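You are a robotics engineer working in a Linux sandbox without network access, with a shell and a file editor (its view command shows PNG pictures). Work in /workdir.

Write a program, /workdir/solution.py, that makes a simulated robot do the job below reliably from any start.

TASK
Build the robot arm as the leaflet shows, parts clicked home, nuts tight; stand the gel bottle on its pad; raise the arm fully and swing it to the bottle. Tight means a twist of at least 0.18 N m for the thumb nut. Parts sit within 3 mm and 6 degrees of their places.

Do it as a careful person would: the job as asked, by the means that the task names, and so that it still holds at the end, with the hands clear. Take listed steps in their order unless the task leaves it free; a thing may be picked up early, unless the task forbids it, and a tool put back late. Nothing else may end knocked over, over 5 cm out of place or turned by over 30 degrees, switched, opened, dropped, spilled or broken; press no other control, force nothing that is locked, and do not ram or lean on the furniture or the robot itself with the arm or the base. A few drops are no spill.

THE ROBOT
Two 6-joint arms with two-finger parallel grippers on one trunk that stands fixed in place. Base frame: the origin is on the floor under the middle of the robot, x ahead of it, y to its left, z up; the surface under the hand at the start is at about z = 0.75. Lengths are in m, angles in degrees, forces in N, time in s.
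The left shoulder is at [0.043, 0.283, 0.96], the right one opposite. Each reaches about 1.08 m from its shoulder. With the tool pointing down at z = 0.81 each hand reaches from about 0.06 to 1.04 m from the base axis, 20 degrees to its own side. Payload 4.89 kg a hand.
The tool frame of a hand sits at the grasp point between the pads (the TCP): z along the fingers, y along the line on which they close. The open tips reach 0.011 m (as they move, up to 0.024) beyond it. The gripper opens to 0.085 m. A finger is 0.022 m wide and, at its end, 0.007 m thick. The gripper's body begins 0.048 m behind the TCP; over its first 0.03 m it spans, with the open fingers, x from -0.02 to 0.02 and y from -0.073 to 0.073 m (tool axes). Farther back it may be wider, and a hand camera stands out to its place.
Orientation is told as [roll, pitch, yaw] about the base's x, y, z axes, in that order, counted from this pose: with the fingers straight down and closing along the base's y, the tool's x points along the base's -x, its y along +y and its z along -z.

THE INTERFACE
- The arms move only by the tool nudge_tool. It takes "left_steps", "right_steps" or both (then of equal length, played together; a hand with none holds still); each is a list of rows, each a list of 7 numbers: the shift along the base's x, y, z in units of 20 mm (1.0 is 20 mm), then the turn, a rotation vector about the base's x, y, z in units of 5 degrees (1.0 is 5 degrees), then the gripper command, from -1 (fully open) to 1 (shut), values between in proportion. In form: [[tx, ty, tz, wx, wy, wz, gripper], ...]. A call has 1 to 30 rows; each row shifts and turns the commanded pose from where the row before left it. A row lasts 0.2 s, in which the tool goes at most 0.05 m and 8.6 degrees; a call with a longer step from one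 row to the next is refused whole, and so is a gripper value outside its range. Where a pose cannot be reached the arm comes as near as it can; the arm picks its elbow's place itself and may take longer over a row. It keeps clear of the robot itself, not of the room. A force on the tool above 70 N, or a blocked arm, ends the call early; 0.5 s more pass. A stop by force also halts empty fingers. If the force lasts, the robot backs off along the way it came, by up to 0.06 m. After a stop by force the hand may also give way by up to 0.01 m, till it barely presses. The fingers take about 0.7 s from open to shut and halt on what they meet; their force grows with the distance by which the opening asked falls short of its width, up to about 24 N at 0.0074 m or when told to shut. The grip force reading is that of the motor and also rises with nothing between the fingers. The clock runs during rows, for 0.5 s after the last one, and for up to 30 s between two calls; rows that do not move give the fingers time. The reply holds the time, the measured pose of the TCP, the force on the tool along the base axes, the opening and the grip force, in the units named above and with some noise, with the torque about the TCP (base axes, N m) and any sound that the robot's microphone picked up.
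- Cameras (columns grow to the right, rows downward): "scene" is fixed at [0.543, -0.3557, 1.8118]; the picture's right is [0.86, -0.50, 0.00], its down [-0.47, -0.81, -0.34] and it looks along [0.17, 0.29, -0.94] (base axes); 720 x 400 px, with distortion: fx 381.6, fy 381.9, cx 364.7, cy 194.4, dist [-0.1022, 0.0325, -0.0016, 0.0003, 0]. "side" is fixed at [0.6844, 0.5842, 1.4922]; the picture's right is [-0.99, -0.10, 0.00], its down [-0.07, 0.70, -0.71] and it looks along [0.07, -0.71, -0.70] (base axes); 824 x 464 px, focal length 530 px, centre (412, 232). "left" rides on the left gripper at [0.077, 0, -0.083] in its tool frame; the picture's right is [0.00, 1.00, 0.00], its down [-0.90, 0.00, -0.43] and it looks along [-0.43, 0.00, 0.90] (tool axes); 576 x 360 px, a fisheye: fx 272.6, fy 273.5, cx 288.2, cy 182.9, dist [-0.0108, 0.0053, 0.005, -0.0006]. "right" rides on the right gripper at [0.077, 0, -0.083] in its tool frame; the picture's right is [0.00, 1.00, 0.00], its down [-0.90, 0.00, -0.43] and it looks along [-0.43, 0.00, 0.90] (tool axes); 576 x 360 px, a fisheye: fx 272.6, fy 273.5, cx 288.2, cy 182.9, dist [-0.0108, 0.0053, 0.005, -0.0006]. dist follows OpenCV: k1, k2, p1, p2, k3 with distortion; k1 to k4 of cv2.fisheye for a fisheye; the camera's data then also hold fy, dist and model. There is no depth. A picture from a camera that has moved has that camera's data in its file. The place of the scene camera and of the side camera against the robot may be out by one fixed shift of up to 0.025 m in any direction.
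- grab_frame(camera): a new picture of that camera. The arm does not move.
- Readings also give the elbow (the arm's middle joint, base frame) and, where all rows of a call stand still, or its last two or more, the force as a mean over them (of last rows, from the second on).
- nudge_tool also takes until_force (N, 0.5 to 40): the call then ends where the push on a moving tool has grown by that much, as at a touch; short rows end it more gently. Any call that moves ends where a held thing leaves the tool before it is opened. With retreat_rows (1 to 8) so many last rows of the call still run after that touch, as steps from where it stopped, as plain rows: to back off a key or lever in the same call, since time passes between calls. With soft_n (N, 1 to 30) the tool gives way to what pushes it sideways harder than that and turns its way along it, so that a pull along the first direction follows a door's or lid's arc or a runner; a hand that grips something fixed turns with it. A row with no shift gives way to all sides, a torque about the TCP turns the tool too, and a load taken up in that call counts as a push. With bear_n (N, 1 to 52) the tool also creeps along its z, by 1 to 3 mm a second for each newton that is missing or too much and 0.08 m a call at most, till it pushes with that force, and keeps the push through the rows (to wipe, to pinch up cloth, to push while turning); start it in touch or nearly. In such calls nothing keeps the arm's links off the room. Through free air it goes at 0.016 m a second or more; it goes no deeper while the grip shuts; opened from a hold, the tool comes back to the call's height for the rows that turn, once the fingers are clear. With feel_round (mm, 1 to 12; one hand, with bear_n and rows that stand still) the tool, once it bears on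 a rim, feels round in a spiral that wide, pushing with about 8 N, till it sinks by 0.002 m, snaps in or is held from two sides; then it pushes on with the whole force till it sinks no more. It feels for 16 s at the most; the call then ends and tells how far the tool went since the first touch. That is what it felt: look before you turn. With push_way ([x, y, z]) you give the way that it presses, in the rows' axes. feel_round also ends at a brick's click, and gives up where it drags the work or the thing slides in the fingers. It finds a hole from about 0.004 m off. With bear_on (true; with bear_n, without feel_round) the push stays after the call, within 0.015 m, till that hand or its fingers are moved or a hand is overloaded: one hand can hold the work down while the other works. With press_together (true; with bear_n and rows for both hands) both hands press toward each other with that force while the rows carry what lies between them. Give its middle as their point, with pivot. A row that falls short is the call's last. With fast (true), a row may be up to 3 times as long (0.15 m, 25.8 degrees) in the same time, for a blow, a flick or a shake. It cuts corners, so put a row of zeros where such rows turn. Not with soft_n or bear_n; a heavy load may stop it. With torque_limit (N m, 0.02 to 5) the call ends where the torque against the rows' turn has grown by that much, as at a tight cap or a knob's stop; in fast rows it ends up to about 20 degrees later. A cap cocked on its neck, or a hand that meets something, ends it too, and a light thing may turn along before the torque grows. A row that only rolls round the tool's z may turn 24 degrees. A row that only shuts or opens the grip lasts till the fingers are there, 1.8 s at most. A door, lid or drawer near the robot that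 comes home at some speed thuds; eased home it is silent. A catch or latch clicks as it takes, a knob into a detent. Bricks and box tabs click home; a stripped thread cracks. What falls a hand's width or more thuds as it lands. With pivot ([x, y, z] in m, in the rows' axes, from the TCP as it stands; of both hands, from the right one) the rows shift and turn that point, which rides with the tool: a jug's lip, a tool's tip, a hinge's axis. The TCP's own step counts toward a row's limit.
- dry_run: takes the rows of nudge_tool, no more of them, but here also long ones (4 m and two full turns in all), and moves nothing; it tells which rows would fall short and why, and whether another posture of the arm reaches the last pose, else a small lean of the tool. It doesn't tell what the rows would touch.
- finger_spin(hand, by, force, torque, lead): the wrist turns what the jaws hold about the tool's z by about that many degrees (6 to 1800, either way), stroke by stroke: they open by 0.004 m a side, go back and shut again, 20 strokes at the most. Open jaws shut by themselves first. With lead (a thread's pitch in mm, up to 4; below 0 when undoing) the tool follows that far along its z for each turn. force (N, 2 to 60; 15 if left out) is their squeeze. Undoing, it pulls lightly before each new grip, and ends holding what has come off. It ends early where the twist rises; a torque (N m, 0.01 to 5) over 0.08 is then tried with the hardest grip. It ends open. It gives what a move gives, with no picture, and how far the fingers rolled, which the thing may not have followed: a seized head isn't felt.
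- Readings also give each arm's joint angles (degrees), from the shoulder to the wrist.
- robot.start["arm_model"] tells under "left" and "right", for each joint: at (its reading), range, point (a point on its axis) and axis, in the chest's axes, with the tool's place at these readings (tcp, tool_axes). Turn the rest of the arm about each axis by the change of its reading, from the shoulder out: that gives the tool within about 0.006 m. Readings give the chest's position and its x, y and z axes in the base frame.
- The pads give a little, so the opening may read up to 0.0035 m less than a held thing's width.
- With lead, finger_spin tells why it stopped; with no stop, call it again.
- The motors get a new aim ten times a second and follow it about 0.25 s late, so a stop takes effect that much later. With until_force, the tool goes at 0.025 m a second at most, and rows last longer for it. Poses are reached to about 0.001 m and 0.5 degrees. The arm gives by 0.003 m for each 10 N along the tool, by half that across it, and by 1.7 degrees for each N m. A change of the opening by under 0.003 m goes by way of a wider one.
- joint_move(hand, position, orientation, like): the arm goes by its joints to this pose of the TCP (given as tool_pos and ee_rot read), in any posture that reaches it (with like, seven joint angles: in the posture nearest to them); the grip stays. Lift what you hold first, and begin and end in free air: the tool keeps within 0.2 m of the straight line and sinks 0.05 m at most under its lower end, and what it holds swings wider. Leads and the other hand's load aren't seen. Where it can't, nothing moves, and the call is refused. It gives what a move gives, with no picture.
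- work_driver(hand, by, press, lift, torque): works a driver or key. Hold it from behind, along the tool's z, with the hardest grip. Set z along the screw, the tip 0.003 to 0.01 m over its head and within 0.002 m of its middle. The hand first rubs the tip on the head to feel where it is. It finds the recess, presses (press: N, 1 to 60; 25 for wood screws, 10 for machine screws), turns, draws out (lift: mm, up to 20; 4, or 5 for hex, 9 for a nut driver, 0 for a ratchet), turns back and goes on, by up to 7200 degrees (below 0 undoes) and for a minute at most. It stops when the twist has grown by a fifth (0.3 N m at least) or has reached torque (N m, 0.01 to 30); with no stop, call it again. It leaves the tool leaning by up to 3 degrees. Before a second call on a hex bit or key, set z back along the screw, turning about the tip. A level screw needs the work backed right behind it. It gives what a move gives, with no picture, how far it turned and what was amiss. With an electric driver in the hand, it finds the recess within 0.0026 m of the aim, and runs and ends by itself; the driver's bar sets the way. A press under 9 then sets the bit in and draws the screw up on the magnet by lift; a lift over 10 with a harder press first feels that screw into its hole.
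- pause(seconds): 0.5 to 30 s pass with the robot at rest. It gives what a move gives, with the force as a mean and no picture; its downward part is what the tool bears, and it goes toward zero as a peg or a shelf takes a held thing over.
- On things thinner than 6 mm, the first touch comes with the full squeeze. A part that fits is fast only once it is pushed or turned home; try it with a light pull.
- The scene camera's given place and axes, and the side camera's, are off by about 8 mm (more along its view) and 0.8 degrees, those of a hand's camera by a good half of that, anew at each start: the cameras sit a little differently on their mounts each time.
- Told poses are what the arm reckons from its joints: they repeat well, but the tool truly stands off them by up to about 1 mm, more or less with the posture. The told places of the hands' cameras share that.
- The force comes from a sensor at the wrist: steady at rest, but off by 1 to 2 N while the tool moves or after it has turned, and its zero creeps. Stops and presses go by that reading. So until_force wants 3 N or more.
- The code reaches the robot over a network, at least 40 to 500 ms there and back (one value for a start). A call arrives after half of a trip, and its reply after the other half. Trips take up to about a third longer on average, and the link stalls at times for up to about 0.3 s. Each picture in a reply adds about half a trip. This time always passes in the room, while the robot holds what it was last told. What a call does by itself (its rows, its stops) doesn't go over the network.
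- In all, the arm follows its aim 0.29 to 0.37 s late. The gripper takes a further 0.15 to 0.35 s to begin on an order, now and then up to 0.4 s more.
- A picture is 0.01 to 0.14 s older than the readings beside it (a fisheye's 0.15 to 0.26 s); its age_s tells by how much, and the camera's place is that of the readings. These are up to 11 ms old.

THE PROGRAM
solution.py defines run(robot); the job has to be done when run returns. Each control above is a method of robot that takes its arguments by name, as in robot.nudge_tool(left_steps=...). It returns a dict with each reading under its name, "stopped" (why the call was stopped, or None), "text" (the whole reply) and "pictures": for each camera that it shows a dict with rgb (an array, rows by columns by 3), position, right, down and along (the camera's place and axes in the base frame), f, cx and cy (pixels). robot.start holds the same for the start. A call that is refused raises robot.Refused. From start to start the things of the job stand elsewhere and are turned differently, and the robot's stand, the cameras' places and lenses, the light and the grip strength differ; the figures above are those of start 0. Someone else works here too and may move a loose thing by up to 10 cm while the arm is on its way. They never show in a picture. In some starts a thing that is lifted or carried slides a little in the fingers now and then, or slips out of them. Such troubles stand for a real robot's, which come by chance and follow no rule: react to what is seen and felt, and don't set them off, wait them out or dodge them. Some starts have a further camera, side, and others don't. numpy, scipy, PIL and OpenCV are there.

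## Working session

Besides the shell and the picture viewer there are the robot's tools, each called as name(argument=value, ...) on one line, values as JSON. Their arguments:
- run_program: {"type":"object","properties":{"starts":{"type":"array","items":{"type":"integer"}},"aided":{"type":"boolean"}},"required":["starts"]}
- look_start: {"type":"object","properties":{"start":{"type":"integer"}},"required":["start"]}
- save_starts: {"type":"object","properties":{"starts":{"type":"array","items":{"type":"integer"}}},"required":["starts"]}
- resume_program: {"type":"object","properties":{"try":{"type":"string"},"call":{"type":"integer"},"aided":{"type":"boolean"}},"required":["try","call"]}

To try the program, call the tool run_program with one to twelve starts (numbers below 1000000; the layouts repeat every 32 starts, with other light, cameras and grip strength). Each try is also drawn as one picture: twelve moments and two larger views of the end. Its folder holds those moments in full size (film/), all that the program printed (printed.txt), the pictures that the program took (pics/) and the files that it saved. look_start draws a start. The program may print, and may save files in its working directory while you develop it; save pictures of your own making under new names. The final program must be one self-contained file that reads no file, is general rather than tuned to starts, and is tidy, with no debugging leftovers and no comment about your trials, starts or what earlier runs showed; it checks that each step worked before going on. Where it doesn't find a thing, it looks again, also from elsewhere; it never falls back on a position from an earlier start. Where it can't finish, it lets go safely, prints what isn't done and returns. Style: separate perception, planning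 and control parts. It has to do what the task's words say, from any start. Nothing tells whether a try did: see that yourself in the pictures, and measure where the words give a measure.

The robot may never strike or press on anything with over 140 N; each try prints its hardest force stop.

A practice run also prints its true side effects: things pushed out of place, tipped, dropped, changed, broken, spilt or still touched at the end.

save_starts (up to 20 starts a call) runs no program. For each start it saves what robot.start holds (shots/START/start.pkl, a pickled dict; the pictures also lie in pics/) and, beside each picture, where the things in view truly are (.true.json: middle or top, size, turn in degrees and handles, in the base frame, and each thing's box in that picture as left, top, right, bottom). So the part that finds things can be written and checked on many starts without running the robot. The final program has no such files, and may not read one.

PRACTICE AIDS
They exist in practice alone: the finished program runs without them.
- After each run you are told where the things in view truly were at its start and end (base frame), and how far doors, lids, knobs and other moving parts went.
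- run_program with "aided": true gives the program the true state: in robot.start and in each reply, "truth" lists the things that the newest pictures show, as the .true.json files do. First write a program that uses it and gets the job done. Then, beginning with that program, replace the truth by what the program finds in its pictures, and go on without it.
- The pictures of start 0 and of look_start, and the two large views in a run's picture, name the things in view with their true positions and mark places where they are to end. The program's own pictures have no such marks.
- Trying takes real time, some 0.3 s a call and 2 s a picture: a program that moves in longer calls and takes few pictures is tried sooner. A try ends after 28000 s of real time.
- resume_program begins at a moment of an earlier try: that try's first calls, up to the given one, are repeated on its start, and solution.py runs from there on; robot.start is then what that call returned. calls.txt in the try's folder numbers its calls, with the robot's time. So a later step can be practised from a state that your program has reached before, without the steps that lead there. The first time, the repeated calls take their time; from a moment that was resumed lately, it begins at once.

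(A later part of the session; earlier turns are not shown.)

```bash
cd /workdir && cat src/62_grasps.py src/65_routes.py
```

```text
# --------------------------------------------------------------------------------------
# Planning: grasps, and the ways of a part from where it lies to its seat
# --------------------------------------------------------------------------------------

PLAY = 7.0


class Grasps:
    """All ways to take a kind of part: the tool's pose in its frame, the width and a cost."""

    def __init__(self, kind):
        self.kind = kind
        rows = [row for middle, size, axes in kind.holds for axis in axes
                for row in self._around(np.array(middle), np.array(size), "xyz".index(axis))
                if self._clear(*row[:2])]
        self.poses, self.widths, self.costs = (np.array(column) for column in zip(*rows))

    def _around(self, middle, size, axis):
        kind, width = self.kind, size[axis]
        y, u, v = np.roll(np.eye(3), -axis, 0)
        face = np.mgrid[-0.475:0.48:0.05, -0.475:0.48:0.05].reshape(2, -1).T @ [u * size, v * size]
        extra = abs(middle[0] - kind.shape.middle[0]) / 100 + (width > 45) / 2
        extra += 4 * (kind is BOTTLE and axis == 0)
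        for a in np.radians([*range(0, 360, 15), *((177, 183) if kind is NUT else ())]):
            z = np.cos(a) * u + np.sin(a) * v
            x = np.cross(y, z)
            bites = np.unique(np.minimum([12, 7.5, 4.5, 2, -0.5, -2], np.abs(z) @ size / 2 - 2))
            if kind is CELL and axis == 1 or kind is NUT and abs(z[2]) < 0.9:
                bites = bites[bites >= 2]
            asides = (0, -6, 6) if np.abs(x) @ size < 25 else (0,)
            for bite, aside, side in itertools.product(bites, asides, (1, -1)):
                on_pad = (np.abs(face @ x - aside) < 11) & (face @ z < bite)
                area = on_pad.mean() * (u @ size) * (v @ size)
                at = middle + aside * x + (bite - tip_reach(width - 2)) * z
                if area > (25 if width > 60 else 60):
                    yield (pose(np.array([side * x, side * y, z]).T, at), width,
                           90 / area + abs(aside) / 20 + extra)

    def _clear(self, G, width):
        """Whether the open hand keeps off the part, and the part off the hand."""
        part, hand = self.kind.shape, gripper_shape(width + PLAY)
        surface = np.vstack([part.corners, part.patches[:, :3]])
        return (part.distance(apply(G, np.vstack(hand_points(width + PLAY)))).min() > 2
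                and hand.distance(apply(inv(G), surface)).min() > 2)


grasps_of = functools.lru_cache(None)(Grasps)


def way_out(T):
    """The direction in which open fingers leave a part: as upright as their pads allow."""
    y = T[..., :3, 1]
    return unit(Z - y * y[..., 2:])


def grasp_costs(kind, P, arms, terrain, rough=False):
    """What each grasp of the part at the pose P costs for each arm; infinite where it can't be.

    A rough reckoning knows of nothing in the way but the ground, and so never says too much.
    """
    grasps = grasps_of(kind)
    costs = np.full((len(arms), len(grasps.poses)), np.inf, np.float32)
    up = P[2, :3] @ grasps.poses[:, :3, :3]
    index = np.flatnonzero((up[:, 2] < -0.2) & (np.abs(up[:, 1]) < 0.58))
    tools, widths = P @ grasps.poses[index], grasps.widths[index]
    lean = np.arccos(np.minimum(-up[index, 2], 1))
    shared = grasps.costs[index] + 1.6 * lean + 5 * up[index, 1] ** 2
    ground = apply(P, kind.shape.corners)[:, 2].min()
    for width in np.unique(widths):
        these = widths == width
        if rough:
            lowest = (tools[these, 2, :3] @ _outermost(width).T).min(1) + tools[these, 2, 3]
            shared[these] += np.where(lowest > ground + 1, 0, np.inf)
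        else:
            shared[these] += _crowding(tools[these], width, terrain)
    tools, index, shared = (a[np.isfinite(shared)] for a in (tools, index, shared))
    for row, arm in zip(costs, arms):
        slack = np.minimum(arm.slack(tools), arm.slack(shift(0, 0, 40) @ tools) + 8)
        cost = shared + 0.08 * np.maximum(25 - slack, 0) + (np.abs(arm.roll(tools)) / 160) ** 6
        cost += np.maximum(-arm.sign * tools[:, 1, 3], 0) / 600
        if not rough:
            slack[terrain.clearance(terrain.wide, arm.wrist_points(tools)) < 12] = -1
        row[index] = np.where(slack > 1, cost, np.inf)
    return costs.ravel()


@functools.lru_cache(None)
def _outermost(width):
    points = np.vstack([*hand_points(width + PLAY), gripper_shape(width - 2).corners[:24]])
    return points[np.unique(np.argmax(SIGHTS @ points.T, 1))]


def _crowding(tools, width, terrain):
    """The cost of what stands near the hand at these poses."""
    ends, rest = (carried(tools, points) for points in hand_points(width + PLAY))
    shut = carried(tools, gripper_shape(width - 2).corners[:24])
    backed = ends + 15 * np.float32(way_out(tools))[:, None]
    tight = np.min([terrain.clearance(terrain.tight, p) for p in (ends, shut, backed)], 0)
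    fingers, body = (terrain.clearance(terrain.wide, p) for p in (ends, rest))
    unknown = np.minimum(*(terrain.clearance(terrain.clutter, p) for p in (ends, rest)))
    cost = (np.clip(-fingers, 0, 4) / 4 + np.clip(1.5 - tight, 0, 1.5) / 3
            + np.clip(10 - body, 0, 10) / 6 + np.clip(-unknown / 3, 0, 12))
    return np.where((tight > 0.2) & (body > 1.5), cost, np.inf)


def free_spots(world, terrain, count=12):
    """Places with level, bare ground around them, the roomiest first."""
    ground = np.maximum(terrain.tight, terrain.clutter)[::4, ::4]
    cells = np.indices(ground.shape).reshape(2, -1).T * 4 + terrain.ORIGIN
    points = np.c_[cells, np.zeros(len(cells))]
    level = world.level(points).reshape(ground.shape)
    bare = (ground < level + 1.5) & (ndimage.minimum_filter(level, 3) == level)
    bare &= level < TABLE + BOARD_TOP + 5
    bare &= ((points[:, 0] > world.front) & (world.beyond_bench(points) == 0)).reshape(ground.shape)
    room = ndimage.distance_transform_edt(bare).ravel() * 4
    spots = []
    while len(spots) < count and room.max() > 24:
        spots.append(np.r_[cells[np.argmax(room)], level.ravel()[np.argmax(room)]])
        room[np.linalg.norm(cells - spots[-1][:2], axis=1) < 70] = 0
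    return spots


def _resting_cost(kind, P, terrain):
    """The cost of setting a part down at P, where its ground should be level and free."""
    corners = apply(P, kind.shape.corners)
    ground = corners[:, 2].min()
    points = apply(P, kind.shape.patches[:, :3])
    around = np.vstack([points + [x, y, 0] for x, y in ((8, 8), (8, -8), (-8, 8), (-8, -8))])
    heights = np.maximum(*(terrain.under(h, around) for h in (terrain.tight, terrain.clutter)))
    if np.abs(heights - ground - 0.8).max() > 1.5:
        return np.inf
    tall = np.ptp(corners[:, 2]) / (kind.shape.high - kind.shape.low).min()
    return 0.3 * tall + 1.5 * np.mean(terrain.under(terrain.everything, around) > ground + 12)


def plan_release(part, held, origin, arm, world):
    """Where to put a load away: right below it if there is room, else where it came from."""
    terrain, below = Terrain(world, [part]), world.settled(part.kind, part.pose)
    tool = below @ inv(held)
    width = np.ptp(apply(held, part.kind.solids[0].corners)[:, 1])
    cost = _resting_cost(part.kind, below, terrain) + _crowding(tool[None], width, terrain)[0]
    return below if cost < 8 and arm.slack(tool) > 0 else origin


@dataclass
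class Transfer:
    """One carry: a part that has the pose start is taken at start @ grasp and brought to goal."""
    arm: Arm
    start: np.ndarray
    grasp: np.ndarray
    width: float
    goal: np.ndarray
    seat: np.ndarray
    cost: float


def plan_transfer(part, seats, world, arms, shunned=()):
    """The first carry of the cheapest way to one of the seats, by way of free spots if need be.

    seats: poses in the base's frame. shunned: poses of the tool that have failed before.
    """
    kind, terrain, grasps = part.kind, Terrain(world, [part]), grasps_of(part.kind)
    seats = [seat @ S for seat in seats for S in kind.symmetries]
    goals = [world.place(seat) for seat in seats]
    places = np.array([_seating_costs(kind, P, arms, terrain) for P in goals])
    plans = []
    for share in (0, 0.5, 1):
        righted = blend(part.pose, kind.levelled(part.pose), share)
        righted[:3, 3] += part.middle - apply(righted, kind.shape.middle)
        starts = [righted @ S for S in kind.symmetries]
        picks = np.array([grasp_costs(kind, P, arms, terrain) for P in starts]) + 8 * share
        for (row, P), T in itertools.product(zip(picks, starts), shunned):
            alike = np.abs((P @ grasps.poses - T)[:, :3, 1:3]).max((1, 2)) < 0.3
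            row += 3 * np.tile(alike, len(arms))
        pick = picks.min(0)
        steady = part.flat or share == 0 and kind.shape.radius > 30 and kind is not SHOULDER
        direct = pick + places.min(0) + (0 if part.flat else 1 if steady else 30)
        k, cost = np.argmin(direct), direct.min()
        goal, seat = goals[np.argmin(places[:, k])], seats[np.argmin(places[:, k])]
        if cost > 9 and np.isfinite(pick.min()):
            detour = _detour(kind, pick, places.min(0), world, arms, terrain)
            if detour[0] < cost:
                (cost, k, goal), seat = detour, None
        arm, g = divmod(k, len(grasps.poses))
        plans.append(Transfer(arms[arm], starts[np.argmin(picks[:, k])], grasps.poses[g],
                              grasps.widths[g], goal, seat, cost))
        if part.flat or cost < 16:
            break
    best = min(plans, key=lambda plan: plan.cost)
    return best if np.isfinite(best.cost) else None


def _seating_costs(kind, P, arms, terrain):
    """As grasp_costs, but a part is pressed home with the tool upright or leaning but little."""
    grasps = grasps_of(kind)
    lean = np.degrees(np.arccos(np.clip(-grasps.poses[:, 2, 2], -1, 1)))
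    lever = np.linalg.norm((grasps.poses @ [0, 0, 18, 1])[:, :2] - kind.holds[0][0][:2], axis=1)
    extra = (lean / 35) ** 2 + (lever / 15) ** 2
    if kind is NUT:
        extra = np.where(lean + lever < 5, 3 * lean, np.inf)
    extra[(lean > 50) | (grasps.widths > 60)] = np.inf
    return grasp_costs(kind, P, arms, terrain) + np.tile(extra, len(arms))


def _detour(kind, pick, place, world, arms, terrain):
    """The cost, the first grasp and the first stop of the best way with stops on free spots."""
    stops = [shift(spot) @ turn(Z, a) @ kind.rest(down) for spot in free_spots(world, terrain)
             for down in kind.downs for a in range(0, 360, 30)]
    stays = np.array([_resting_cost(kind, P, terrain) + 3 for P in stops])
    stops, stays = [P for P, c in zip(stops, stays) if np.isfinite(c)], stays[np.isfinite(stays)]
    if not stops:
        return np.inf, None, None
    costs = np.array([grasp_costs(kind, P, arms, terrain, rough=True) for P in stops])
    checked = set()
    while True:
        onward, values = [place], []
        for _ in range(3):
            values.append((costs + onward[-1]).min(1) + stays)
            onward.append((costs + values[-1][:, None]).min(0))
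        totals = pick + np.array(onward[1:])
        count, first = np.unravel_index(np.argmin(totals), totals.shape)
        if not np.isfinite(totals.min()):
            return np.inf, None, None
        chain, k = [], first
        for left in range(count, -1, -1):
            chain.append(np.argmin(costs[:, k] + values[left]))
            k = np.argmin(costs[chain[-1]] + onward[left])
        if checked.issuperset(chain):
            return totals.min(), first, stops[chain[0]]
        for n in set(chain) - checked:
            costs[n] = grasp_costs(kind, stops[n], arms, terrain)
        checked.update(chain)


# --------------------------------------------------------------------------------------
# Planning: ways through the air, and places to look from
# --------------------------------------------------------------------------------------

def hand_hull(gap):
    return np.vstack(hand_points(min(85, 5 * round(gap / 5 + 0.5))))


def headroom(arm, poses, hull, terrain):
    """How far the hand, with these points in its frame, and the wrist are above everything."""
    poses = np.asarray(poses)
    return np.minimum(terrain.clearance(terrain.everything, carried(poses, hull)),
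                      terrain.clearance(terrain.everything, arm.wrist_points(poses)))


def lifted(T, height):
    return shift(0, 0, height) @ T


def hover_over(arm, T, hull, terrain):
    """The pose on the way out from the grasp T at which the hand is above everything."""
    poses = np.array([shift(way_out(T) * distance) @ T for distance in range(20, 160, 5)])
    clear = headroom(arm, poses, hull, terrain) > 5
    return arm.drawn_in(poses[np.argmax(clear) if clear.any() else -1], 0)


def route(arm, A, B, hull, terrain, margin):
    """Waypoints from A to B: up, across at a height that clears everything, and down."""
    level = max(A[2, 3], B[2, 3])
    ends = [lifted(T, level - T[2, 3]) for T in (A, B)]
    lowest = headroom(arm, ends[:1] + arm.path(*ends, 10), hull, terrain).min()
    return [arm.drawn_in(lifted(T, max(margin - lowest, 0)), 0) for T in ends] + [B]


def widest_opening(T, width, terrain, most):
    """The widest opening, up to so much more than the width, that the fingers have room for."""
    for play in (20, 16, 13, 10):
        opening = min(width + play, 85)
        ends, rest = (carried(T, points) for points in hand_points(opening))
        if play <= most and min(terrain.clearance(terrain.wide, rest),
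                                *(terrain.clearance(terrain.tight, ends + aside * T[:3, 1])
                                  for aside in (-1.5, 0, 1.5))) > 0:
            return opening
    return width + PLAY


def viewpoints(arm, shape, T, screens, terrain, now, distance):
    """Up to two poses of the tool that show the posed shape well and from different sides."""
    target = apply(T, shape.middle)
    points = apply(T, shape.patches[::3, :3])
    options = []
    for bearing, slant in itertools.product(range(0, 360, 30), (15, 32, 46)):
        ways = np.array([arm.look_pose(target, distance + more, bearing, slant)
                         for more in (0, 20, 45, 75, 110, 160)])
        fine = (arm.slack(ways) > 8) & (headroom(arm, ways, hand_hull(85), terrain) > 15)
        if not fine.any():
            continue
        tool = ways[np.argmax(fine)]
        eye = (tool @ HAND_CAMERA)[:3, 3]
        hidden = np.zeros(len(points), bool)
        for screen, S, _ in screens:
            if np.linalg.norm(apply(S, screen.middle) - target) < screen.radius + shape.radius + 90:
                hidden |= screen.hides(apply(inv(S), points), apply(inv(S), eye), -1)
        sight = unit(eye - target)
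        broadside = np.linalg.norm(np.cross(sight, Z)) ** 2 - (sight @ T[:3, 0]) ** 2
        worth = (0.5 * broadside - 1.5 * hidden.mean() - np.linalg.norm(eye - target) / 200
                 - abs(slant - 35) / 150 - abs(arm.roll(tool)) / 1000)
        options.append((worth, sight, tool))
    if len(options) < 2:
        return [tool for _, _, tool in options]
    first = max(options, key=lambda o: o[0])
    second = max(options, key=lambda o: o[0] + min(angle(o[1], first[1]), 65) / 50)
    return sorted((first[2], second[2]), key=lambda tool: abs(arm.roll(tool) - arm.roll(now)))


def plan_arm_move(arms, world, raised, swung):
    """The arm and the grasp, in the upper arm's frame, to bring the kit's arm to these angles."""
    holds = [(-18, 56)] + [(40, 66)] * (not world.vacancies(NUT))
    grasps = np.array([shift(x, LINE, z + 4) @ turn(Y, pitch) @ shift(0, 0, tip_reach(28) - 4)
                       @ turn(Z, flip) @ DOWN for (x, z), pitch, flip
                       in itertools.product(holds, range(-30, 31, 6), (0, 180))])
    costs = np.tile(np.abs(grasps[:, 0, 2]) * 2 - grasps[:, 0, 3] / 60, (len(arms), 1))
    now = world.raised, world.swung
    for angles in (raised, swung), (raised, now[1]), now:
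        world.move(world.base, *angles)
        terrain, tools = Terrain(world), world.base @ arm_pose(*angles) @ grasps
        costs += np.minimum(_crowding(tools, 32, terrain), 100) / 3
        for row, arm in zip(costs, arms):
            slack = np.minimum(arm.slack(tools), arm.slack(shift(0, 0, 30) @ tools) + 5)
            row += 0.05 * np.maximum(30 - slack, 0) + 3 * np.maximum(3 - slack, 0)
            row += (np.abs(arm.roll(tools)) / 160) ** 6
    arm, grasp = np.unravel_index(np.argmin(costs), costs.shape)
    return arms[arm], grasps[grasp]
```

```bash
cd /workdir && cat src/70_control.py src/75_rig.py src/55_terrain.py src/60_arm.py
```

```text
# --------------------------------------------------------------------------------------
# Control: the hands
# --------------------------------------------------------------------------------------

class Setback(Exception):
    """A step didn't work out; it may be tried again."""


class Hand:
    """One hand: its latest readings, what it holds, and the calls that move it.

    The pose is kept in step with the hand's camera, and moves count from the last aim.
    The load is a part that lay at the pose origin and has the pose held in the tool's frame.
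    """

    def __init__(self, robot, side):
        self.robot, self.side = robot, side
        self.arm = Arm(robot.start, side)
        self.camera = Camera()
        self.opening = 85.0
        self.sounds = ""
        self.bias = np.zeros(3)
        self.load = self.held = self.origin = self.dropped = None
        self.read(robot.start)

    def read(self, reply, aim=None):
        def value(name):
            return np.array(reply[f"{self.side}_{name}"], float)

        rot = Rotation.from_euler("xyz", value("ee_rot"), degrees=True).as_matrix()
        self.arrive(pose(rot, value("tool_pos") * 1000 + self.bias) @ DOWN)
        self.gap = float(value("finger_gap")) * 1000
        self.force = value("ft_force")
        self.stopped = reply["stopped"] or ""
        self.sounds += " ".join(line for line in reply["text"].splitlines() if "heard" in line)
        if aim is not None and not self.stopped and "out of reach" not in reply["text"]:
            self.aim = aim

    def arrive(self, T):
        self.pose = self.aim = T
        if self.load:
            self.load.pose = T @ self.held

    def rows(self, poses):
        grip = 1 - 2 * self.opening / 85
        return [[*((B[:3, 3] - A[:3, 3]) / 20), *(rotvec(B @ inv(A)) / 5), grip]
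                for A, B in zip([self.aim, *poses], poses)]

    def follow(self, poses, rest=0, **options):
        """Goes through the poses, one a row. False if the robot ended the move early."""
        poses = poses + [poses[-1] if poses else self.aim] * rest
        for first in range(0, len(poses), 30):
            some = poses[first:first + 30]
            rows = np.array(self.rows(some)).tolist()
            self.read(self.robot.nudge_tool(**{f"{self.side}_steps": rows}, **options),
                      None if "bear_n" in options else some[-1])
            if self.load and ("left the tool" in self.stopped or self.gap < 3):
                self.load, self.dropped = None, self.load
                raise Setback(f"the {self.dropped.kind.name} slipped out of the fingers")
            if self.stopped:
                return False
        return True

    def way(self, goals, step):
        poses = [self.aim]
        for goal in goals:
            poses += self.arm.path(poses[-1], goal, step)
        return poses[1:]

    def move(self, *goals, step=30.0, rest=2):
        """A move through free air."""
        if not self.follow(self.way(goals, step), rest):
            raise Setback(self.stopped)

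    def carry(self, *goals):
        """A move with the load. One that can slide far and drag goes in short, felt legs."""
        x, _, z = apply(self.held, self.load.kind.shape.patches[:, :3]).T
        if tip_reach(self.gap) - z[np.abs(x) < 11].min(initial=20) < 30:
            self.move(*goals, rest=0)
            return
        poses, gap = self.way(goals, 15), self.gap
        for first in range(0, len(poses), 2):
            if not self.follow(poses[first:first + 2], until_force=5) or abs(self.gap - gap) > 1:
                raise Setback(f"the {self.load.kind.name} has slid or met something")

    def feel(self, *goals, force, step=4.0):
        """A slow move that ends at a touch. True if it touched."""
        return not self.follow(self.way(goals, step), 2, until_force=force)

    def press(self, force, way, **options):
        return self.follow([], 4, bear_n=force, push_way=[float(v) for v in way], **options)

    def grip(self, opening):
        self.opening = opening
        self.follow([], 3)

    def spin(self, degrees, torque):
        """Turns a nut clockwise, stroke by stroke. True if the twist rose to that torque."""
        self.load = None
        self.read(self.robot.finger_spin(hand=self.side, by=degrees, force=15, torque=torque,
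                                         lead=THREAD_PITCH))
        self.opening = self.gap
        return "torque" in self.stopped

    def look(self):
        picture = self.robot.grab_frame(camera=self.side)["pictures"][self.side]
        view = View(picture, self.camera, self.gap)
        self.bias = self.bias + (view.tool - self.pose)[:3, 3]
        self.arrive(view.tool)
        return view

    def hull(self):
        """Points on the hand and on what it holds, in the tool's frame."""
        points = hand_hull(max(self.gap, self.opening))
        if self.load:
            points = np.vstack([points, apply(self.held, self.load.kind.shape.patches[:, :3])])
        return points


def move_together(hands, goals):
    ways = [hand.way([goal], 40) for hand, goal in zip(hands, goals)]
    count = max(len(way) for way in ways) + 2
    rows = [np.array(h.rows(way + way[-1:] * (count - len(way)))) for h, way in zip(hands, ways)]
    for first in range(0, count, 30):
        reply = hands[0].robot.nudge_tool(**{f"{hand.side}_steps": r[first:first + 30].tolist()
                                             for hand, r in zip(hands, rows)})
        for hand in hands:
            hand.read(reply)


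# --------------------------------------------------------------------------------------
# Control: going about the room and looking at it
# --------------------------------------------------------------------------------------

# Places from which both hands look down on the table: x, the left hand's y, the right hand's y.
STATIONS = [(550, 50, -480), (550, 280, -200), (740, 280, -200), (880, 280, -250),
            (860, 80, -480), (720, 50, -480)]
FURTHER_STATIONS = [(640, 380, -100), (820, 380, -100), (820, -100, -600), (640, -100, -600)]


class Rig:
    """The two hands, of which one works at a time, and what they have seen of the room."""

    def __init__(self, robot):
        self.hands = [Hand(robot, side) for side in ("left", "right")]
        self.arms = [hand.arm for hand in self.hands]
        self.world = None
        self.astray, self.base_astray = [], False
        self.heights = itertools.cycle((1000, 1060, 985, 1030))

    def travel(self, hand, goal):
        hand.move(*route(hand.arm, hand.pose, goal, hand.hull(), Terrain(self.world), 20))

    def carry(self, hand, *goals, margin=20):
        """Takes the load over the first goal and feels down through all. True if it touched."""
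        terrain = Terrain(self.world, [hand.load])
        hand.carry(*route(hand.arm, hand.pose, goals[0], hand.hull(), terrain, margin)[:-1])
        return hand.feel(*goals, force=4)

    def park(self, hand):
        if np.linalg.norm((hand.pose - hand.arm.rest)[:3, 3]) > 20:
            hand.move(hand.arm.drawn_in(lifted(hand.pose, max(1000 - hand.pose[2, 3], 0)), 0),
                      hand.arm.rest, step=40, rest=0)

    def engage(self, arm):
        """The hand of this arm, with the other one out of its way."""
        hand, other = sorted(self.hands, key=lambda h: h.arm is not arm)
        self.park(other)
        return hand

    def sweep(self, stations, height):
        views = []
        for x, *ys in stations:
            move_together(self.hands, [arm.drawn_in(shift(x, y, height) @ DOWN)
                                       for arm, y in zip(self.arms, ys)])
            views += [hand.look() for hand in self.hands]
        return views

    def survey(self):
        """Finds the base, fits the cameras' mounts to it, and finds the board and the parts."""
        for hand in self.hands:
            hand.camera = Camera()
        views = self.sweep(STATIONS, next(self.heights))
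        for hand in self.hands:
            balance(hand.camera, [v for v in views if v.camera is hand.camera])
        base = find_base(views)
        if base is None:
            base = find_base(views + self.overview())
        if base is None:
            raise Setback("the base isn't to be seen")
        overview, fits = list(views), []
        for arm in self.arms:
            hand = self.engage(arm)
            target = apply(base, BASE.middle) + [0, 40 * arm.sign, 0]
            for bearing, slant in ((80, 25), (0, 40), (-85, 35)):
                hand.move(arm.drawn_in(arm.look_pose(target, 240, bearing, slant)))
                views.append(hand.look())
            fits.append(calibrate(hand.camera, [v for v in views if v.camera is hand.camera], base))
        if min(fit.support for fit in fits) < 0.4:
            raise Setback("the base doesn't look as it should")
        base = blend(fits[0].pose, fits[1].pose, 0.5)
        world = World(base, find_board(overview, base))
        find_parts(LEAFLET, views, world)
        world.clutter = find_clutter(views, world)
        self.world = world

    def look_at(self, hand, shape, T, but=(), distance=150):
        """Two close views of the posed shape."""
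        hand.opening = 85.0
        views = []
        for tool in viewpoints(hand.arm, shape, T, self.world.screens(but), Terrain(self.world),
                               hand.pose, distance):
            self.travel(hand, tool)
            views.append(hand.look())
        return views

    def nearer_hand(self, place):
        return self.engage(self.arms[int(place[1] < 0)])

    def follow_base(self, views, tracker=track_base):
        if not tracker(self.world, views):
            self.base_astray = True
            raise Setback("the base isn't where it was")

    def lose(self, part):
        self.world.remove(part)
        self.astray.append(part)

    def check_parts(self, views, but=()):
        """Looks anew for the parts that these views show to be gone from their places."""
        for part in vanished(self.world, views, but):
            self.lose(part)
        self.catch_up()

    def catch_up(self):
        """Looks for whatever has gone astray."""
        if self.base_astray:
            self.seek_base()
        while self.astray:
            part = self.astray.pop()
            if not self.seek_near(part.kind, part.middle):
                self.seek(part.kind)

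    def overview(self):
        """Views of the whole workspace, from another height each time."""
        for hand in self.hands:
            self.park(hand)
            hand.opening = 85.0
        return self.sweep(STATIONS + FURTHER_STATIONS, next(self.heights))

    def seek_base(self):
        world, views = self.world, self.overview()
        base = find_base(views, world.landmarks())
        if base is not None:
            world.move(base, world.raised, world.swung)
            track_base(world, views, (3, 3), 8)
        self.follow_base(views, read_joints)
        self.base_astray = False

    def seek(self, kind):
        return not find_parts([kind], self.overview(), self.world, WORKSPACE, 105)

    def seek_near(self, kind, place):
        hand, views = self.nearer_hand(place), []
        hand.opening = 85.0
        for bearing, slant in ((0, 8), (100, 25), (-100, 25), (10, 35)):
            tool = hand.arm.look_pose([*place[:2], TABLE + 20], 280, bearing, slant)
            self.travel(hand, hand.arm.drawn_in(tool))
            views.append(hand.look())
        track_base(self.world, views)
        region = [(at - 150, at + 150) for at in place[:2]]
        return not find_parts([kind], views, self.world, region, 105)


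# --------------------------------------------------------------------------------------
# Planning: what is in the way
# --------------------------------------------------------------------------------------

class Terrain:
    """The heights of the room on a 1 mm grid: known things tightly and widely, and clutter."""

    ORIGIN = np.array([WORKSPACE[0][0], WORKSPACE[1][0]], np.float32)

    def __init__(self, world, but=()):
        self.clutter = np.kron(world.clutter, np.ones((5, 5), np.float32))
        self.tight = np.full(self.clutter.shape, TABLE + 0.8, np.float32)
        for shape, T in world.things(but) + [(BOARD, world.board)]:
            for solid in shape.solids:
                self._stamp(solid, T)
        self.wide = cv2.dilate(self.tight, cv2.getStructuringElement(cv2.MORPH_ELLIPSE, (11, 11)))
        self.everything = cv2.dilate(np.maximum(self.wide, self.clutter), np.ones((13, 13)))

    def _stamp(self, solid, T, grown=0.8):
        corners = apply(T, solid.corners)[:, :2] - self.ORIGIN
        low = np.clip(corners.min(0) - 2, 0, self.tight.shape).astype(int)
        high = np.clip(corners.max(0) + 3, 0, self.tight.shape).astype(int)
        normals = solid.planes[:, :3] @ T[:3, :3].T
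        offsets = solid.planes[:, 3] + normals @ (T[:3, 3] - [*self.ORIGIN, 0]) + grown
        x, y = np.ogrid[low[0]:high[0], low[1]:high[1]]
        top, bottom = np.inf, -np.inf
        for (nx, ny, nz), offset in zip(normals, offsets):
            z = (offset - nx * x - ny * y) / (nz if abs(nz) > 1e-5 else 1e-5)
            if nz < -1e-5:
                bottom = np.maximum(bottom, z)
            else:
                top = np.minimum(top, z)
        window = self.tight[low[0]:high[0], low[1]:high[1]]
        window[:] = np.maximum(window, np.where(top >= bottom, top, 0))

    def under(self, heights, points):
        cells = np.rint(points[..., :2] - self.ORIGIN).astype(int)
        return heights[np.clip(cells[..., 0], 0, heights.shape[0] - 1),
                       np.clip(cells[..., 1], 0, heights.shape[1] - 1)]

    def clearance(self, heights, points):
        """How far the lowest of each row of points is above these heights."""
        return (points[..., 2] - self.under(heights, points)).min(-1)


def carried(poses, points):
    """The points under each of the poses."""
    poses = np.asarray(poses, np.float32)
    return np.float32(points) @ poses[..., :3, :3].swapaxes(-1, -2) + poses[..., None, :3, 3]


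# --------------------------------------------------------------------------------------
# Planning: what an arm reaches
# --------------------------------------------------------------------------------------

DOWN = pose(np.diag([-1.0, 1.0, -1.0]))


class Arm:
    """The geometry of one arm in its elbow-up posture."""

    UPPER, LOWER, WRIST, TOOL, OFFSET = 425.0, 392.0, 100.0, 242.0, 134.0
    ROLL_LIMIT, OVERREACH = 168.0, 350.0

    def __init__(self, start, side):
        self.side = side
        self.sign = 1 if side == "left" else -1
        chest = np.array(start["chest position"]) * 1000
        self.shoulder = chest + np.array(start["arm_model"][side]["point"][0]) * 1000
        self.rest = shift(430, self.sign * 560, 1120) @ DOWN

    def _wrist(self, at, z):
        """The arm's stretch, its sideways axis, the wrist's axis and its first joint's place."""
        centre = at - self.TOOL * z - self.shoulder
        radius = np.maximum(np.hypot(centre[..., 0], centre[..., 1]), self.OFFSET + 1)
        bearing = (np.arctan2(centre[..., 1], centre[..., 0])
                   + self.sign * np.arcsin(self.OFFSET / radius))
        ahead = np.stack([np.cos(bearing), np.sin(bearing), 0 * bearing], -1)
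        across = np.cross(Z, ahead)
        axis = unit(np.cross(z, across))
        joint = centre - self.WRIST * axis
        return np.hypot(dot(joint, ahead), joint[..., 2]), across, axis, joint + self.shoulder

    def roll(self, T):
        y, z = T[..., :3, 1], T[..., :3, 2]
        axis = self._wrist(T[..., :3, 3], z)[2]
        return np.degrees(np.arctan2(dot(y, axis), dot(y, np.cross(axis, z))))

    def tool_pose(self, at, z, roll):
        axis = self._wrist(at, z)[2]
        y = np.cos(np.radians(roll)) * np.cross(axis, z) + np.sin(np.radians(roll)) * axis
        return pose(np.array([np.cross(y, z), y, z]).T, at)

    def slack(self, T):
        """By how many mm the arm could stretch further; negative where it can't take the pose."""
        at, z = T[..., :3, 3], T[..., :3, 2]
        stretch, across, _, joint = self._wrist(at, z)
        awkward = ((np.abs(self.roll(T)) > self.ROLL_LIMIT) | (np.abs(dot(z, across)) > 0.9)
                   | (stretch < 260) | (joint[..., 2] < TABLE + 120)
                   | (self.sign * at[..., 1] < -self.OVERREACH))
        return np.where(awkward, -1000.0, self.UPPER + self.LOWER - 2 - stretch)

    def wrist_points(self, T):
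        """Points on the undersides of the wrist's three housings."""
        at, z = T[..., :3, 3], T[..., :3, 2]
        _, across, _, joint = self._wrist(at, z)
        centres = [at - self.TOOL * z, at - (self.TOOL + 40) * z]
        centres += [joint + aside * self.sign * across for aside in (-30, 0, 80, 150)]
        ring = np.array([[0, 0, -50], [38, 0, -30], [-38, 0, -30], [0, 38, -30], [0, -38, -30]])
        return np.concatenate([c[..., None, :] + ring for c in centres], -2)

    def drawn_in(self, T, slack=12.0):
        """The pose, moved toward the shoulder till the arm has that much slack."""
        at, z, roll = T[:3, 3].copy(), T[:3, 2], self.roll(T)
        for _ in range(4):
            excess = self._wrist(at, z)[0] - (self.UPPER + self.LOWER - 2 - slack)
            if excess > 0:
                at[:2] -= unit((at - self.TOOL * z - self.shoulder)[:2]) * excess * 1.05
        return self.tool_pose(at, z, roll)

    def path(self, A, B, step, step_angle=8.0):
        """Poses from A to B in even steps; the last joint turns the way that its range allows."""
        first, last = self.roll(A), self.roll(B)
        count = int(np.ceil(max(np.linalg.norm(B[:3, 3] - A[:3, 3]) / step, 1)))
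        while True:
            poses = [self.tool_pose(A[:3, 3] + s * (B[:3, 3] - A[:3, 3]),
                                    unit(A[:3, 2] + s * (B[:3, 2] - A[:3, 2])),
                                    first + s * (last - first))
                     for s in np.arange(1, count + 1) / count]
            widest = max(np.linalg.norm(rotvec(Q @ inv(P))) for P, Q in zip([A] + poses, poses))
            if widest <= step_angle:
                return poses
            count = int(count * widest / step_angle) + 1

    def look_pose(self, target, distance, bearing, slant):
        """The tool's pose that shows the target a little above the fingers in the picture."""
        aim = turn(Z, bearing) @ turn(Y, -slant)
        eye = np.asarray(target, float) + distance * aim[:3, 2]
        camera = shift(eye) @ aim @ turn(Y, -9) @ pose(np.array([Y, X, -Z]).T)
        return camera @ inv(HAND_CAMERA)
```

```bash
cd /workdir && cat src/52_tracking.py src/40_edges.py src/45_base.py src/50_clutter.py
```

```text
# --------------------------------------------------------------------------------------
# Perception: close looks at things whose places are roughly known
# --------------------------------------------------------------------------------------

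def examine(part, views, world):
    """Finds out how a loose part lies. False if it isn't where it was."""
    evidences = [Evidence(v, world.things([part]), part) for v in views]
    search = Search(part.kind, evidences, world, [part])
    body = apply(part.pose, part.kind.solids[0].corners.mean(0))
    best = search.best(search.fits(part.pose, 6) + search.near(body, -0.7), FLIPS + TUMBLES)
    best = search.best([best, *search.fits(best.pose)], FLIPS)
    if not best.flat and search.lies_flat(best.pose):
        best = search.fit(best.pose, True)
    part.merit = best.merit
    if best.merit < 0.45:
        return False
    part.pose, part.flat = best.pose, best.flat
    return True


def correction(part, view, world):
    """The small move that brings the part's believed pose to the one seen, or None."""
    doubt = [2, 2, 0.3, 0.1, 0.1, 3] if part.flat else [2, 2, 0.7, 1.5, 1.5, 3]
    fit = fit_edges(part.kind.shape, part.pose, [view], doubt, 7, world.screens([part]))
    matcher = Matcher(part.kind.shape, [Evidence(view, world.things([part]), part)])
    there = merit_of(fit, matcher) > 0.25 and np.linalg.norm(fit.values[:3]) < 5
    return fit.pose @ inv(part.pose) if there else None


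def fit_held(part, view, world):
    """A part's pose between the pads, as it was taken or has slid a little since; or None."""
    shape, screens = part.kind.shape, world.screens([part])
    matcher = Matcher(shape, [Evidence(view, world.things([part]), part)])

    def fit(T, doubt):
        return fit_edges(shape, T, [view], doubt, 6, screens, view.tool)

    def worth(fit):
        return fit.weight + 0.02 * matcher.paint_scores([fit.pose])[0]

    best = fit(part.pose, [1.5, 0.6, 0.8, 0.2, 1.2 if part.flat else 3, 0.2])
    poses = view.tool @ _slides(shape, inv(view.tool) @ part.pose)
    likeliest = poses[np.argsort(-matcher.scores(poses))[:12]]
    slid = max((fit(T, [4, 0.6, 4, 0.2, 8, 0.2]) for T in likeliest), key=worth)
    if worth(slid) > worth(best) + 0.35 * best.wanted + 4:
        best = slid
    near = (np.linalg.norm(apply(best.pose, shape.middle) - part.middle) < 10
            and angle(best.pose[:3, 2], part.pose[:3, 2]) < (5 if part.kind is NUT else 15))
    return best.pose if near and merit_of(best, matcher) > 0.1 else None


def _slides(shape, held):
    """The poses in the tool's frame to which a part can slide and turn between the pads."""
    steps = [(x, 0, z, 0, pitch, 0) for x, z, pitch in
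             itertools.product(range(-24, 25, 3), range(-9, 49, 3), range(-72, 73, 8))]
    poses = shift(0, 0, 18) @ twists(np.array(steps, float)) @ shift(0, 0, -18) @ held
    x, _, z = np.moveaxis(carried(poses, shape.patches[::2, :3]), -1, 0)
    return poses[np.sum((np.abs(x) < 11) & (np.abs(z - 5) < 19), 1) > 1]


def vanished(world, views, but=()):
    """The movable parts whose places lie in plain view and show none of their paints."""
    evidences = [Evidence(v) for v in views]

    def gone(part):
        points = apply(part.pose, part.kind.shape.patches[::3, :3]) + Z
        agreements = [Matcher(part.kind.shape, [e]).agreement(part.pose)[0] for e in evidences
                      if np.linalg.norm(e.view.eye - part.middle) < 400
                      and angle(e.view.eye - part.middle, Z) < 65
                      and e.view.sees(points, world.screens([part])).mean() > 0.9]
        return max(agreements, default=0) < -1.2

    return [p for p in world.parts if p not in but and (p.kind is BOTTLE or not p.seated)
            and gone(p)]


def track_base(world, views, play=(1.0, 1.0), reach=6):
    """Follows small moves of the base and its joints. False if it isn't where it was."""
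    shapes, tiers, seats = zip(*world.mounted())

    def state(values):
        return world.base @ twist(values[:6]), world.raised + values[6], world.swung + values[7]

    def poses_for(values):
        poses = _tiers(*state(values))
        return [poses[tier] @ seat for tier, seat in zip(tiers, seats)]

    screens = [(p.kind.shape, p.pose, 1.0) for p in world.parts if not p.seated]
    fit = adjust(shapes, poses_for, [2, 2, 0.5, 0.02, 0.02, 0.7, *play], views, reach, screens)
    if fit.support < 0.3:
        return False
    world.move(*state(fit.values))
    return True


def read_joints(world, views):
    """Finds how far the arm is raised and swung, wherever it stands."""
    solids = [s.moved(seat) for shape, tier, seat in world.mounted() if tier == 2
              for s in shape.solids]
    matcher = Matcher(Shape(solids, 4.0, 6.0), [Evidence(v) for v in views])
    angles = list(itertools.product(np.arange(0, RAISED + 1, 1.25), np.arange(-3, SWUNG + 2, 1.5)))
    scores = matcher.paint_scores([world.base @ arm_pose(*a) for a in angles])
    world.move(world.base, *angles[np.argmax(scores)])
    return track_base(world, views, (3, 3), 8) and track_base(world, views, (2, 2), 4)


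def sight_seat(kind, seat, view, world):
    """Where the seat is, judged by the part that it lies on, if it lies on one."""
    for host in world.parts:
        if host.seated and host.kind is kind.host:
            fit = fit_edges(host.kind.shape, host.pose, [view], [0.6, 0.6, 0.2, 0.05, 0.05, 0.5], 3,
                            world.screens([host]))
            return fit.pose @ inv(host.seat) @ seat
    return world.place(seat)


def misfit(part, views, world):
    """How far a part's corners stand off their places, at most; infinite if it isn't there."""
    shape = part.kind.shape
    doubt = [0.7, 0.7, 4, 2, 2, 1]
    fits = [fit_edges(shape, part.pose, views, doubt, 4, world.screens([part]), part.pose,
                      (0, 0, height, 0, 0, 0)) for height in (0, 3.5, 7)]
    fit = max(fits, key=lambda f: f.weight - 0.3 * f.values[2])
    if fit.support < 0.3:
        return np.inf
    return np.abs(apply(inv(part.pose) @ fit.pose, shape.corners) - shape.corners).max()


# --------------------------------------------------------------------------------------
# Perception: fitting shapes to the edges in pictures
# --------------------------------------------------------------------------------------

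class Outline:
    """The edge points of a posed shape that one view shows, with the contrast across each."""

    STEP = 0.5

    def __init__(self, shape, T, view, reach, screens=()):
        self.view = view
        rows, trust, contrast = shape.contour(apply(inv(T), view.eye))
        seen = view.sees(apply(T, rows[:, :3]), screens)
        rows, self.trust = rows[seen], trust[seen]
        self.points = rows[:, :3]
        self.pixels = view.project(apply(T, self.points))
        along = view.project(apply(T, self.points + 0.1 * rows[:, 3:6])) - self.pixels
        self.trust *= np.minimum(1, np.linalg.norm(along, axis=1) * shape.edge_spacing * 4)
        along = unit(along)
        self.across = along[:, ::-1] * [1, -1]
        count = int(np.ceil(reach / self.STEP))
        self.offsets = np.arange(-count, count + 1) * self.STEP
        self.peaks = np.zeros((len(rows), len(self.offsets)))
        self.places = self.peaks + self.offsets
        if len(rows):
            self._find_peaks(along, count)
            self.peaks /= contrast[seen, None]

    def _find_peaks(self, along, count):
        steps = np.arange(-count - 2, count + 3) * self.STEP
        line = self.pixels[:, None] + steps[:, None] * self.across[:, None]
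        tone = sum(sample(self.view.tone, line + s * along[:, None]) for s in (-1, 0, 1)) / 3
        slope = tone[:, 2:] - tone[:, :-2]
        grey = slope.mean(2)
        slope = np.sqrt(grey ** 2 + 2 * np.sum((slope - grey[..., None]) ** 2, 2))
        before, here, after = slope[:, :-2], slope[:, 1:-1], slope[:, 2:]
        self.peaks = np.where((here >= before) & (here > after), here, 0)
        bend = np.minimum(before - 2 * here + after, -1e-6)
        self.places = self.offsets + self.STEP * np.clip((before - after) / (2 * bend), -1, 1)

    def offset(self, T):
        """How far across its edge each point has moved when the shape has the pose T."""
        points = self.points @ T[..., :3, :3].swapaxes(-1, -2) + T[..., None, :3, 3]
        return dot(self.view.project(points) - self.pixels, self.across)

    def match(self, T, slack):
        """Each point's way to its likeliest edge (pixels) and the weight that this deserves."""
        gaps = self.places - self.offset(T)[:, None]
        strength = self.peaks ** 2 / (self.peaks ** 2 + 36) * (self.peaks + 10) ** 0.5
        best = np.argmax(strength * np.exp(-0.5 * (gaps / (1.5 * slack)) ** 2), 1)
        rows = np.arange(len(best))
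        gap, peak = gaps[rows, best], self.peaks[rows, best]
        return gap, self.trust * peak ** 2 / (peak ** 2 + 36) / (1 + (gap / slack) ** 2) ** 2

    def rates(self, T, frame):
        """How the offsets change when the shape shifts and turns in the given frame."""
        world = apply(T, self.points)
        pixels = self.view.project(world)
        slope = np.stack([np.sum((self.view.project(world + 0.01 * axis) - pixels)
                                 * self.across, 1) for axis in frame[:3, :3].T], 1) / 0.01
        return np.c_[slope, np.radians(np.cross(apply(inv(frame), world), slope))]


@dataclass
class Fit:
    """What has been fitted, with the amount of edge that it calls for and the amount found."""
    values: np.ndarray
    pose: np.ndarray
    wanted: float
    found: float

    @property
    def support(self):
        return self.found / (self.wanted + 5)

    @property
    def weight(self):
        return self.found - 0.25 * self.wanted


def adjust(shapes, poses_for, doubt, views, reach, screens=(), start=None):
    """Finds the values, each near zero within its doubt, that put the shapes on the views' edges.

    poses_for: gives the shapes' poses for the values. reach: how far to look, in pixels.
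    """
    stiffness = np.diag(1 / np.asarray(doubt, float) ** 2)
    values = np.zeros(len(doubt)) if start is None else np.array(start, float)
    for slacks in ((reach / 2, reach / 2, reach / 3, reach / 4), (1.0, 0.8, 0.7, 0.6, 0.6)):
        poses = poses_for(values)
        varied = np.array([poses_for(values + step) for step in 0.01 * np.eye(len(values))])
        outlines = []
        for i, view in itertools.product(range(len(shapes)), views):
            others = [(s, T, 0.0) for j, (s, T) in enumerate(zip(shapes, poses)) if j != i]
            outline = Outline(shapes[i], poses[i], view, 2 * slacks[0] + 1, [*screens, *others])
            outlines.append((i, outline, outline.offset(varied[:, i]).T / 0.01))
        for slack in slacks:
            normal, pull = stiffness.copy(), -stiffness @ values
            for i, outline, rate in outlines:
                gap, weight = outline.match(poses[i], slack)
                weight = weight / (4 * slack ** 2)
                normal += rate.T @ (rate * weight[:, None])
                pull += rate.T @ (weight * gap)
            values = values + np.linalg.solve(normal, pull)
            poses = poses_for(values)
    return Fit(values, poses[0], sum(o.trust.sum() for _, o, _ in outlines),
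               sum(o.match(poses[i], 1.2)[1].sum() for i, o, _ in outlines))


def fit_edges(shape, T, views, doubt, reach=4.0, screens=(), axes=np.eye(4), start=None):
    """Adjusts one shape by three shifts along the axes and three turns about its middle."""
    frame = pose(axes[:3, :3], apply(T, shape.middle))
    within = inv(frame) @ T
    return adjust([shape], lambda step: [frame @ twist(step) @ within], doubt, views, reach,
                  screens, start)


# --------------------------------------------------------------------------------------
# Perception: the base, the board and the cameras' mounts
# --------------------------------------------------------------------------------------

WORKSPACE = ((380.0, 1100.0), (-760.0, 480.0))
LANDMARKS = Shape(BASE.solids[1:], 3.0, 9.0)


def find_base(views, landmarks=LANDMARKS):
    """The base's rough pose, or None."""
    evidences = [Evidence(v) for v in views]
    found = []
    for blob in blobs("teal", evidences, WORKSPACE, [TABLE + 35], 15, 6):
        matcher = Matcher(landmarks, best_for(evidences, blob, 5))
        poses = matcher.placings(shift(0, 0, TABLE + BOARD_TOP), blob, TURNTABLE[0].corners, 20)
        found.append(matcher.evolve(poses, matcher.paint_scores, 10, 6, True, 8, 6))
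    if not found:
        return None
    matcher = Matcher(landmarks, evidences)
    T = matcher.evolve(found, matcher.paint_scores, 5, 6, True, 4, 8)
    return T if matcher.agreement(T)[0] > 0.3 else None


def calibrate(camera, views, base):
    """Fits the camera's mount to the base and the finger pads; returns the base's fit."""
    doubt = np.array([5, 5, 8, 0.5, 0.5, 0.5, 6, 6, 0.7, 0.1, 0.1, 3])
    first = base
    for slack in (8, 8, 6, 5, 4, 3, 2.5, 2, 1.5, 1, 0.8, 0.6, 0.6):
        normal = np.diag(doubt ** -2.0)
        pull = -normal @ np.r_[untwist(camera.mount), untwist(inv(first) @ base)]
        for view in views:
            pads = Shape(view.gripper.solids[:2], 1.0)
            for shape, T in [(BASE, base)] + [(pads, view.tool)] * (slack < 3):
                outline = Outline(shape, T, view, 2 * slack + 1)
                gap, weight = outline.match(T, slack)
                rate = np.c_[-outline.rates(T, view.pose), outline.rates(T, T) * (shape is BASE)]
                weight = weight / (4 * slack ** 2)
                normal += rate.T @ (rate * weight[:, None])
                pull += rate.T @ (weight * gap)
        step = np.linalg.solve(normal, pull)
        camera.mount, base = camera.mount @ twist(step[:6]), base @ twist(step[6:])
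        for view in views:
            view.remount()
    return fit_edges(BASE, base, views, [1, 1, 0.5, 0.05, 0.05, 0.3], 2)


def find_board(views, base):
    """The pose of the board on which the base stands. Its racks are on the robot's side."""
    matcher = Matcher(BOARD, [Evidence(v) for v in views])
    for _, maps in matcher.groups:
        for odds, view in zip(maps, views):
            odds[view.silhouette(BASE.solids, base)] = 0
    level = shift(0, 0, base[2, 3] - BOARD_TOP)
    poses = matcher.placings(level, base[:3, 3], BOARD.corners * 0.8, 40)
    T = matcher.evolve(poses[poses[:, 0, 1] > 0.5], matcher.paint_scores, 25, 14, True)
    for reach in (10, 6, 4):
        T = fit_edges(BOARD, T, views, [5, 5, 0.1, 0.01, 0.01, 2], reach, [(BASE, base, 0)]).pose
    return T


def find_clutter(views, world):
    """How high unknown things may stand on each cell of a 5 mm grid over the workspace.

    A place is free if the views look through it onto the bare table or onto known things.
    """
    xs, ys = (np.arange(low + 2.5, high, 5, dtype=np.float32) for low, high in WORKSPACE)
    grid = np.dstack(np.meshgrid(xs, ys, indexing="ij"))
    maps = []
    for view in views:
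        evidence = Evidence(view)
        redness, warmth = (evidence.colour - PAINTS["wood"][0][1]).transpose(2, 0, 1)[1:]
        bare = (np.abs(redness - 0.02) < 0.13) & (np.abs(warmth - 0.1) < 0.23)
        for shape, T in world.things() + [(BOARD, world.board)]:
            bare |= view.silhouette(shape.solids, T, 3)
        maps.append(np.dstack([bare & evidence.open, evidence.open]).astype(np.float32))
    heights = np.zeros(grid.shape[:2], np.float32)
    standing = grid[..., 0] > world.front + 30
    for height in (8, 16, 25, 35, 45, 55, 65, 80, 100, 125, 150, 190):
        points = np.dstack([grid, np.full_like(heights, TABLE + height)])
        free, seen = cv2.split(sum(sample(m, v.project(points)) for m, v in zip(maps, views)))
        standing &= free < np.maximum(0.8, 0.2 * seen)
        heights[standing] = height + 5
    return ndimage.grey_closing(ndimage.grey_opening(heights, 2), 5) + TABLE
```

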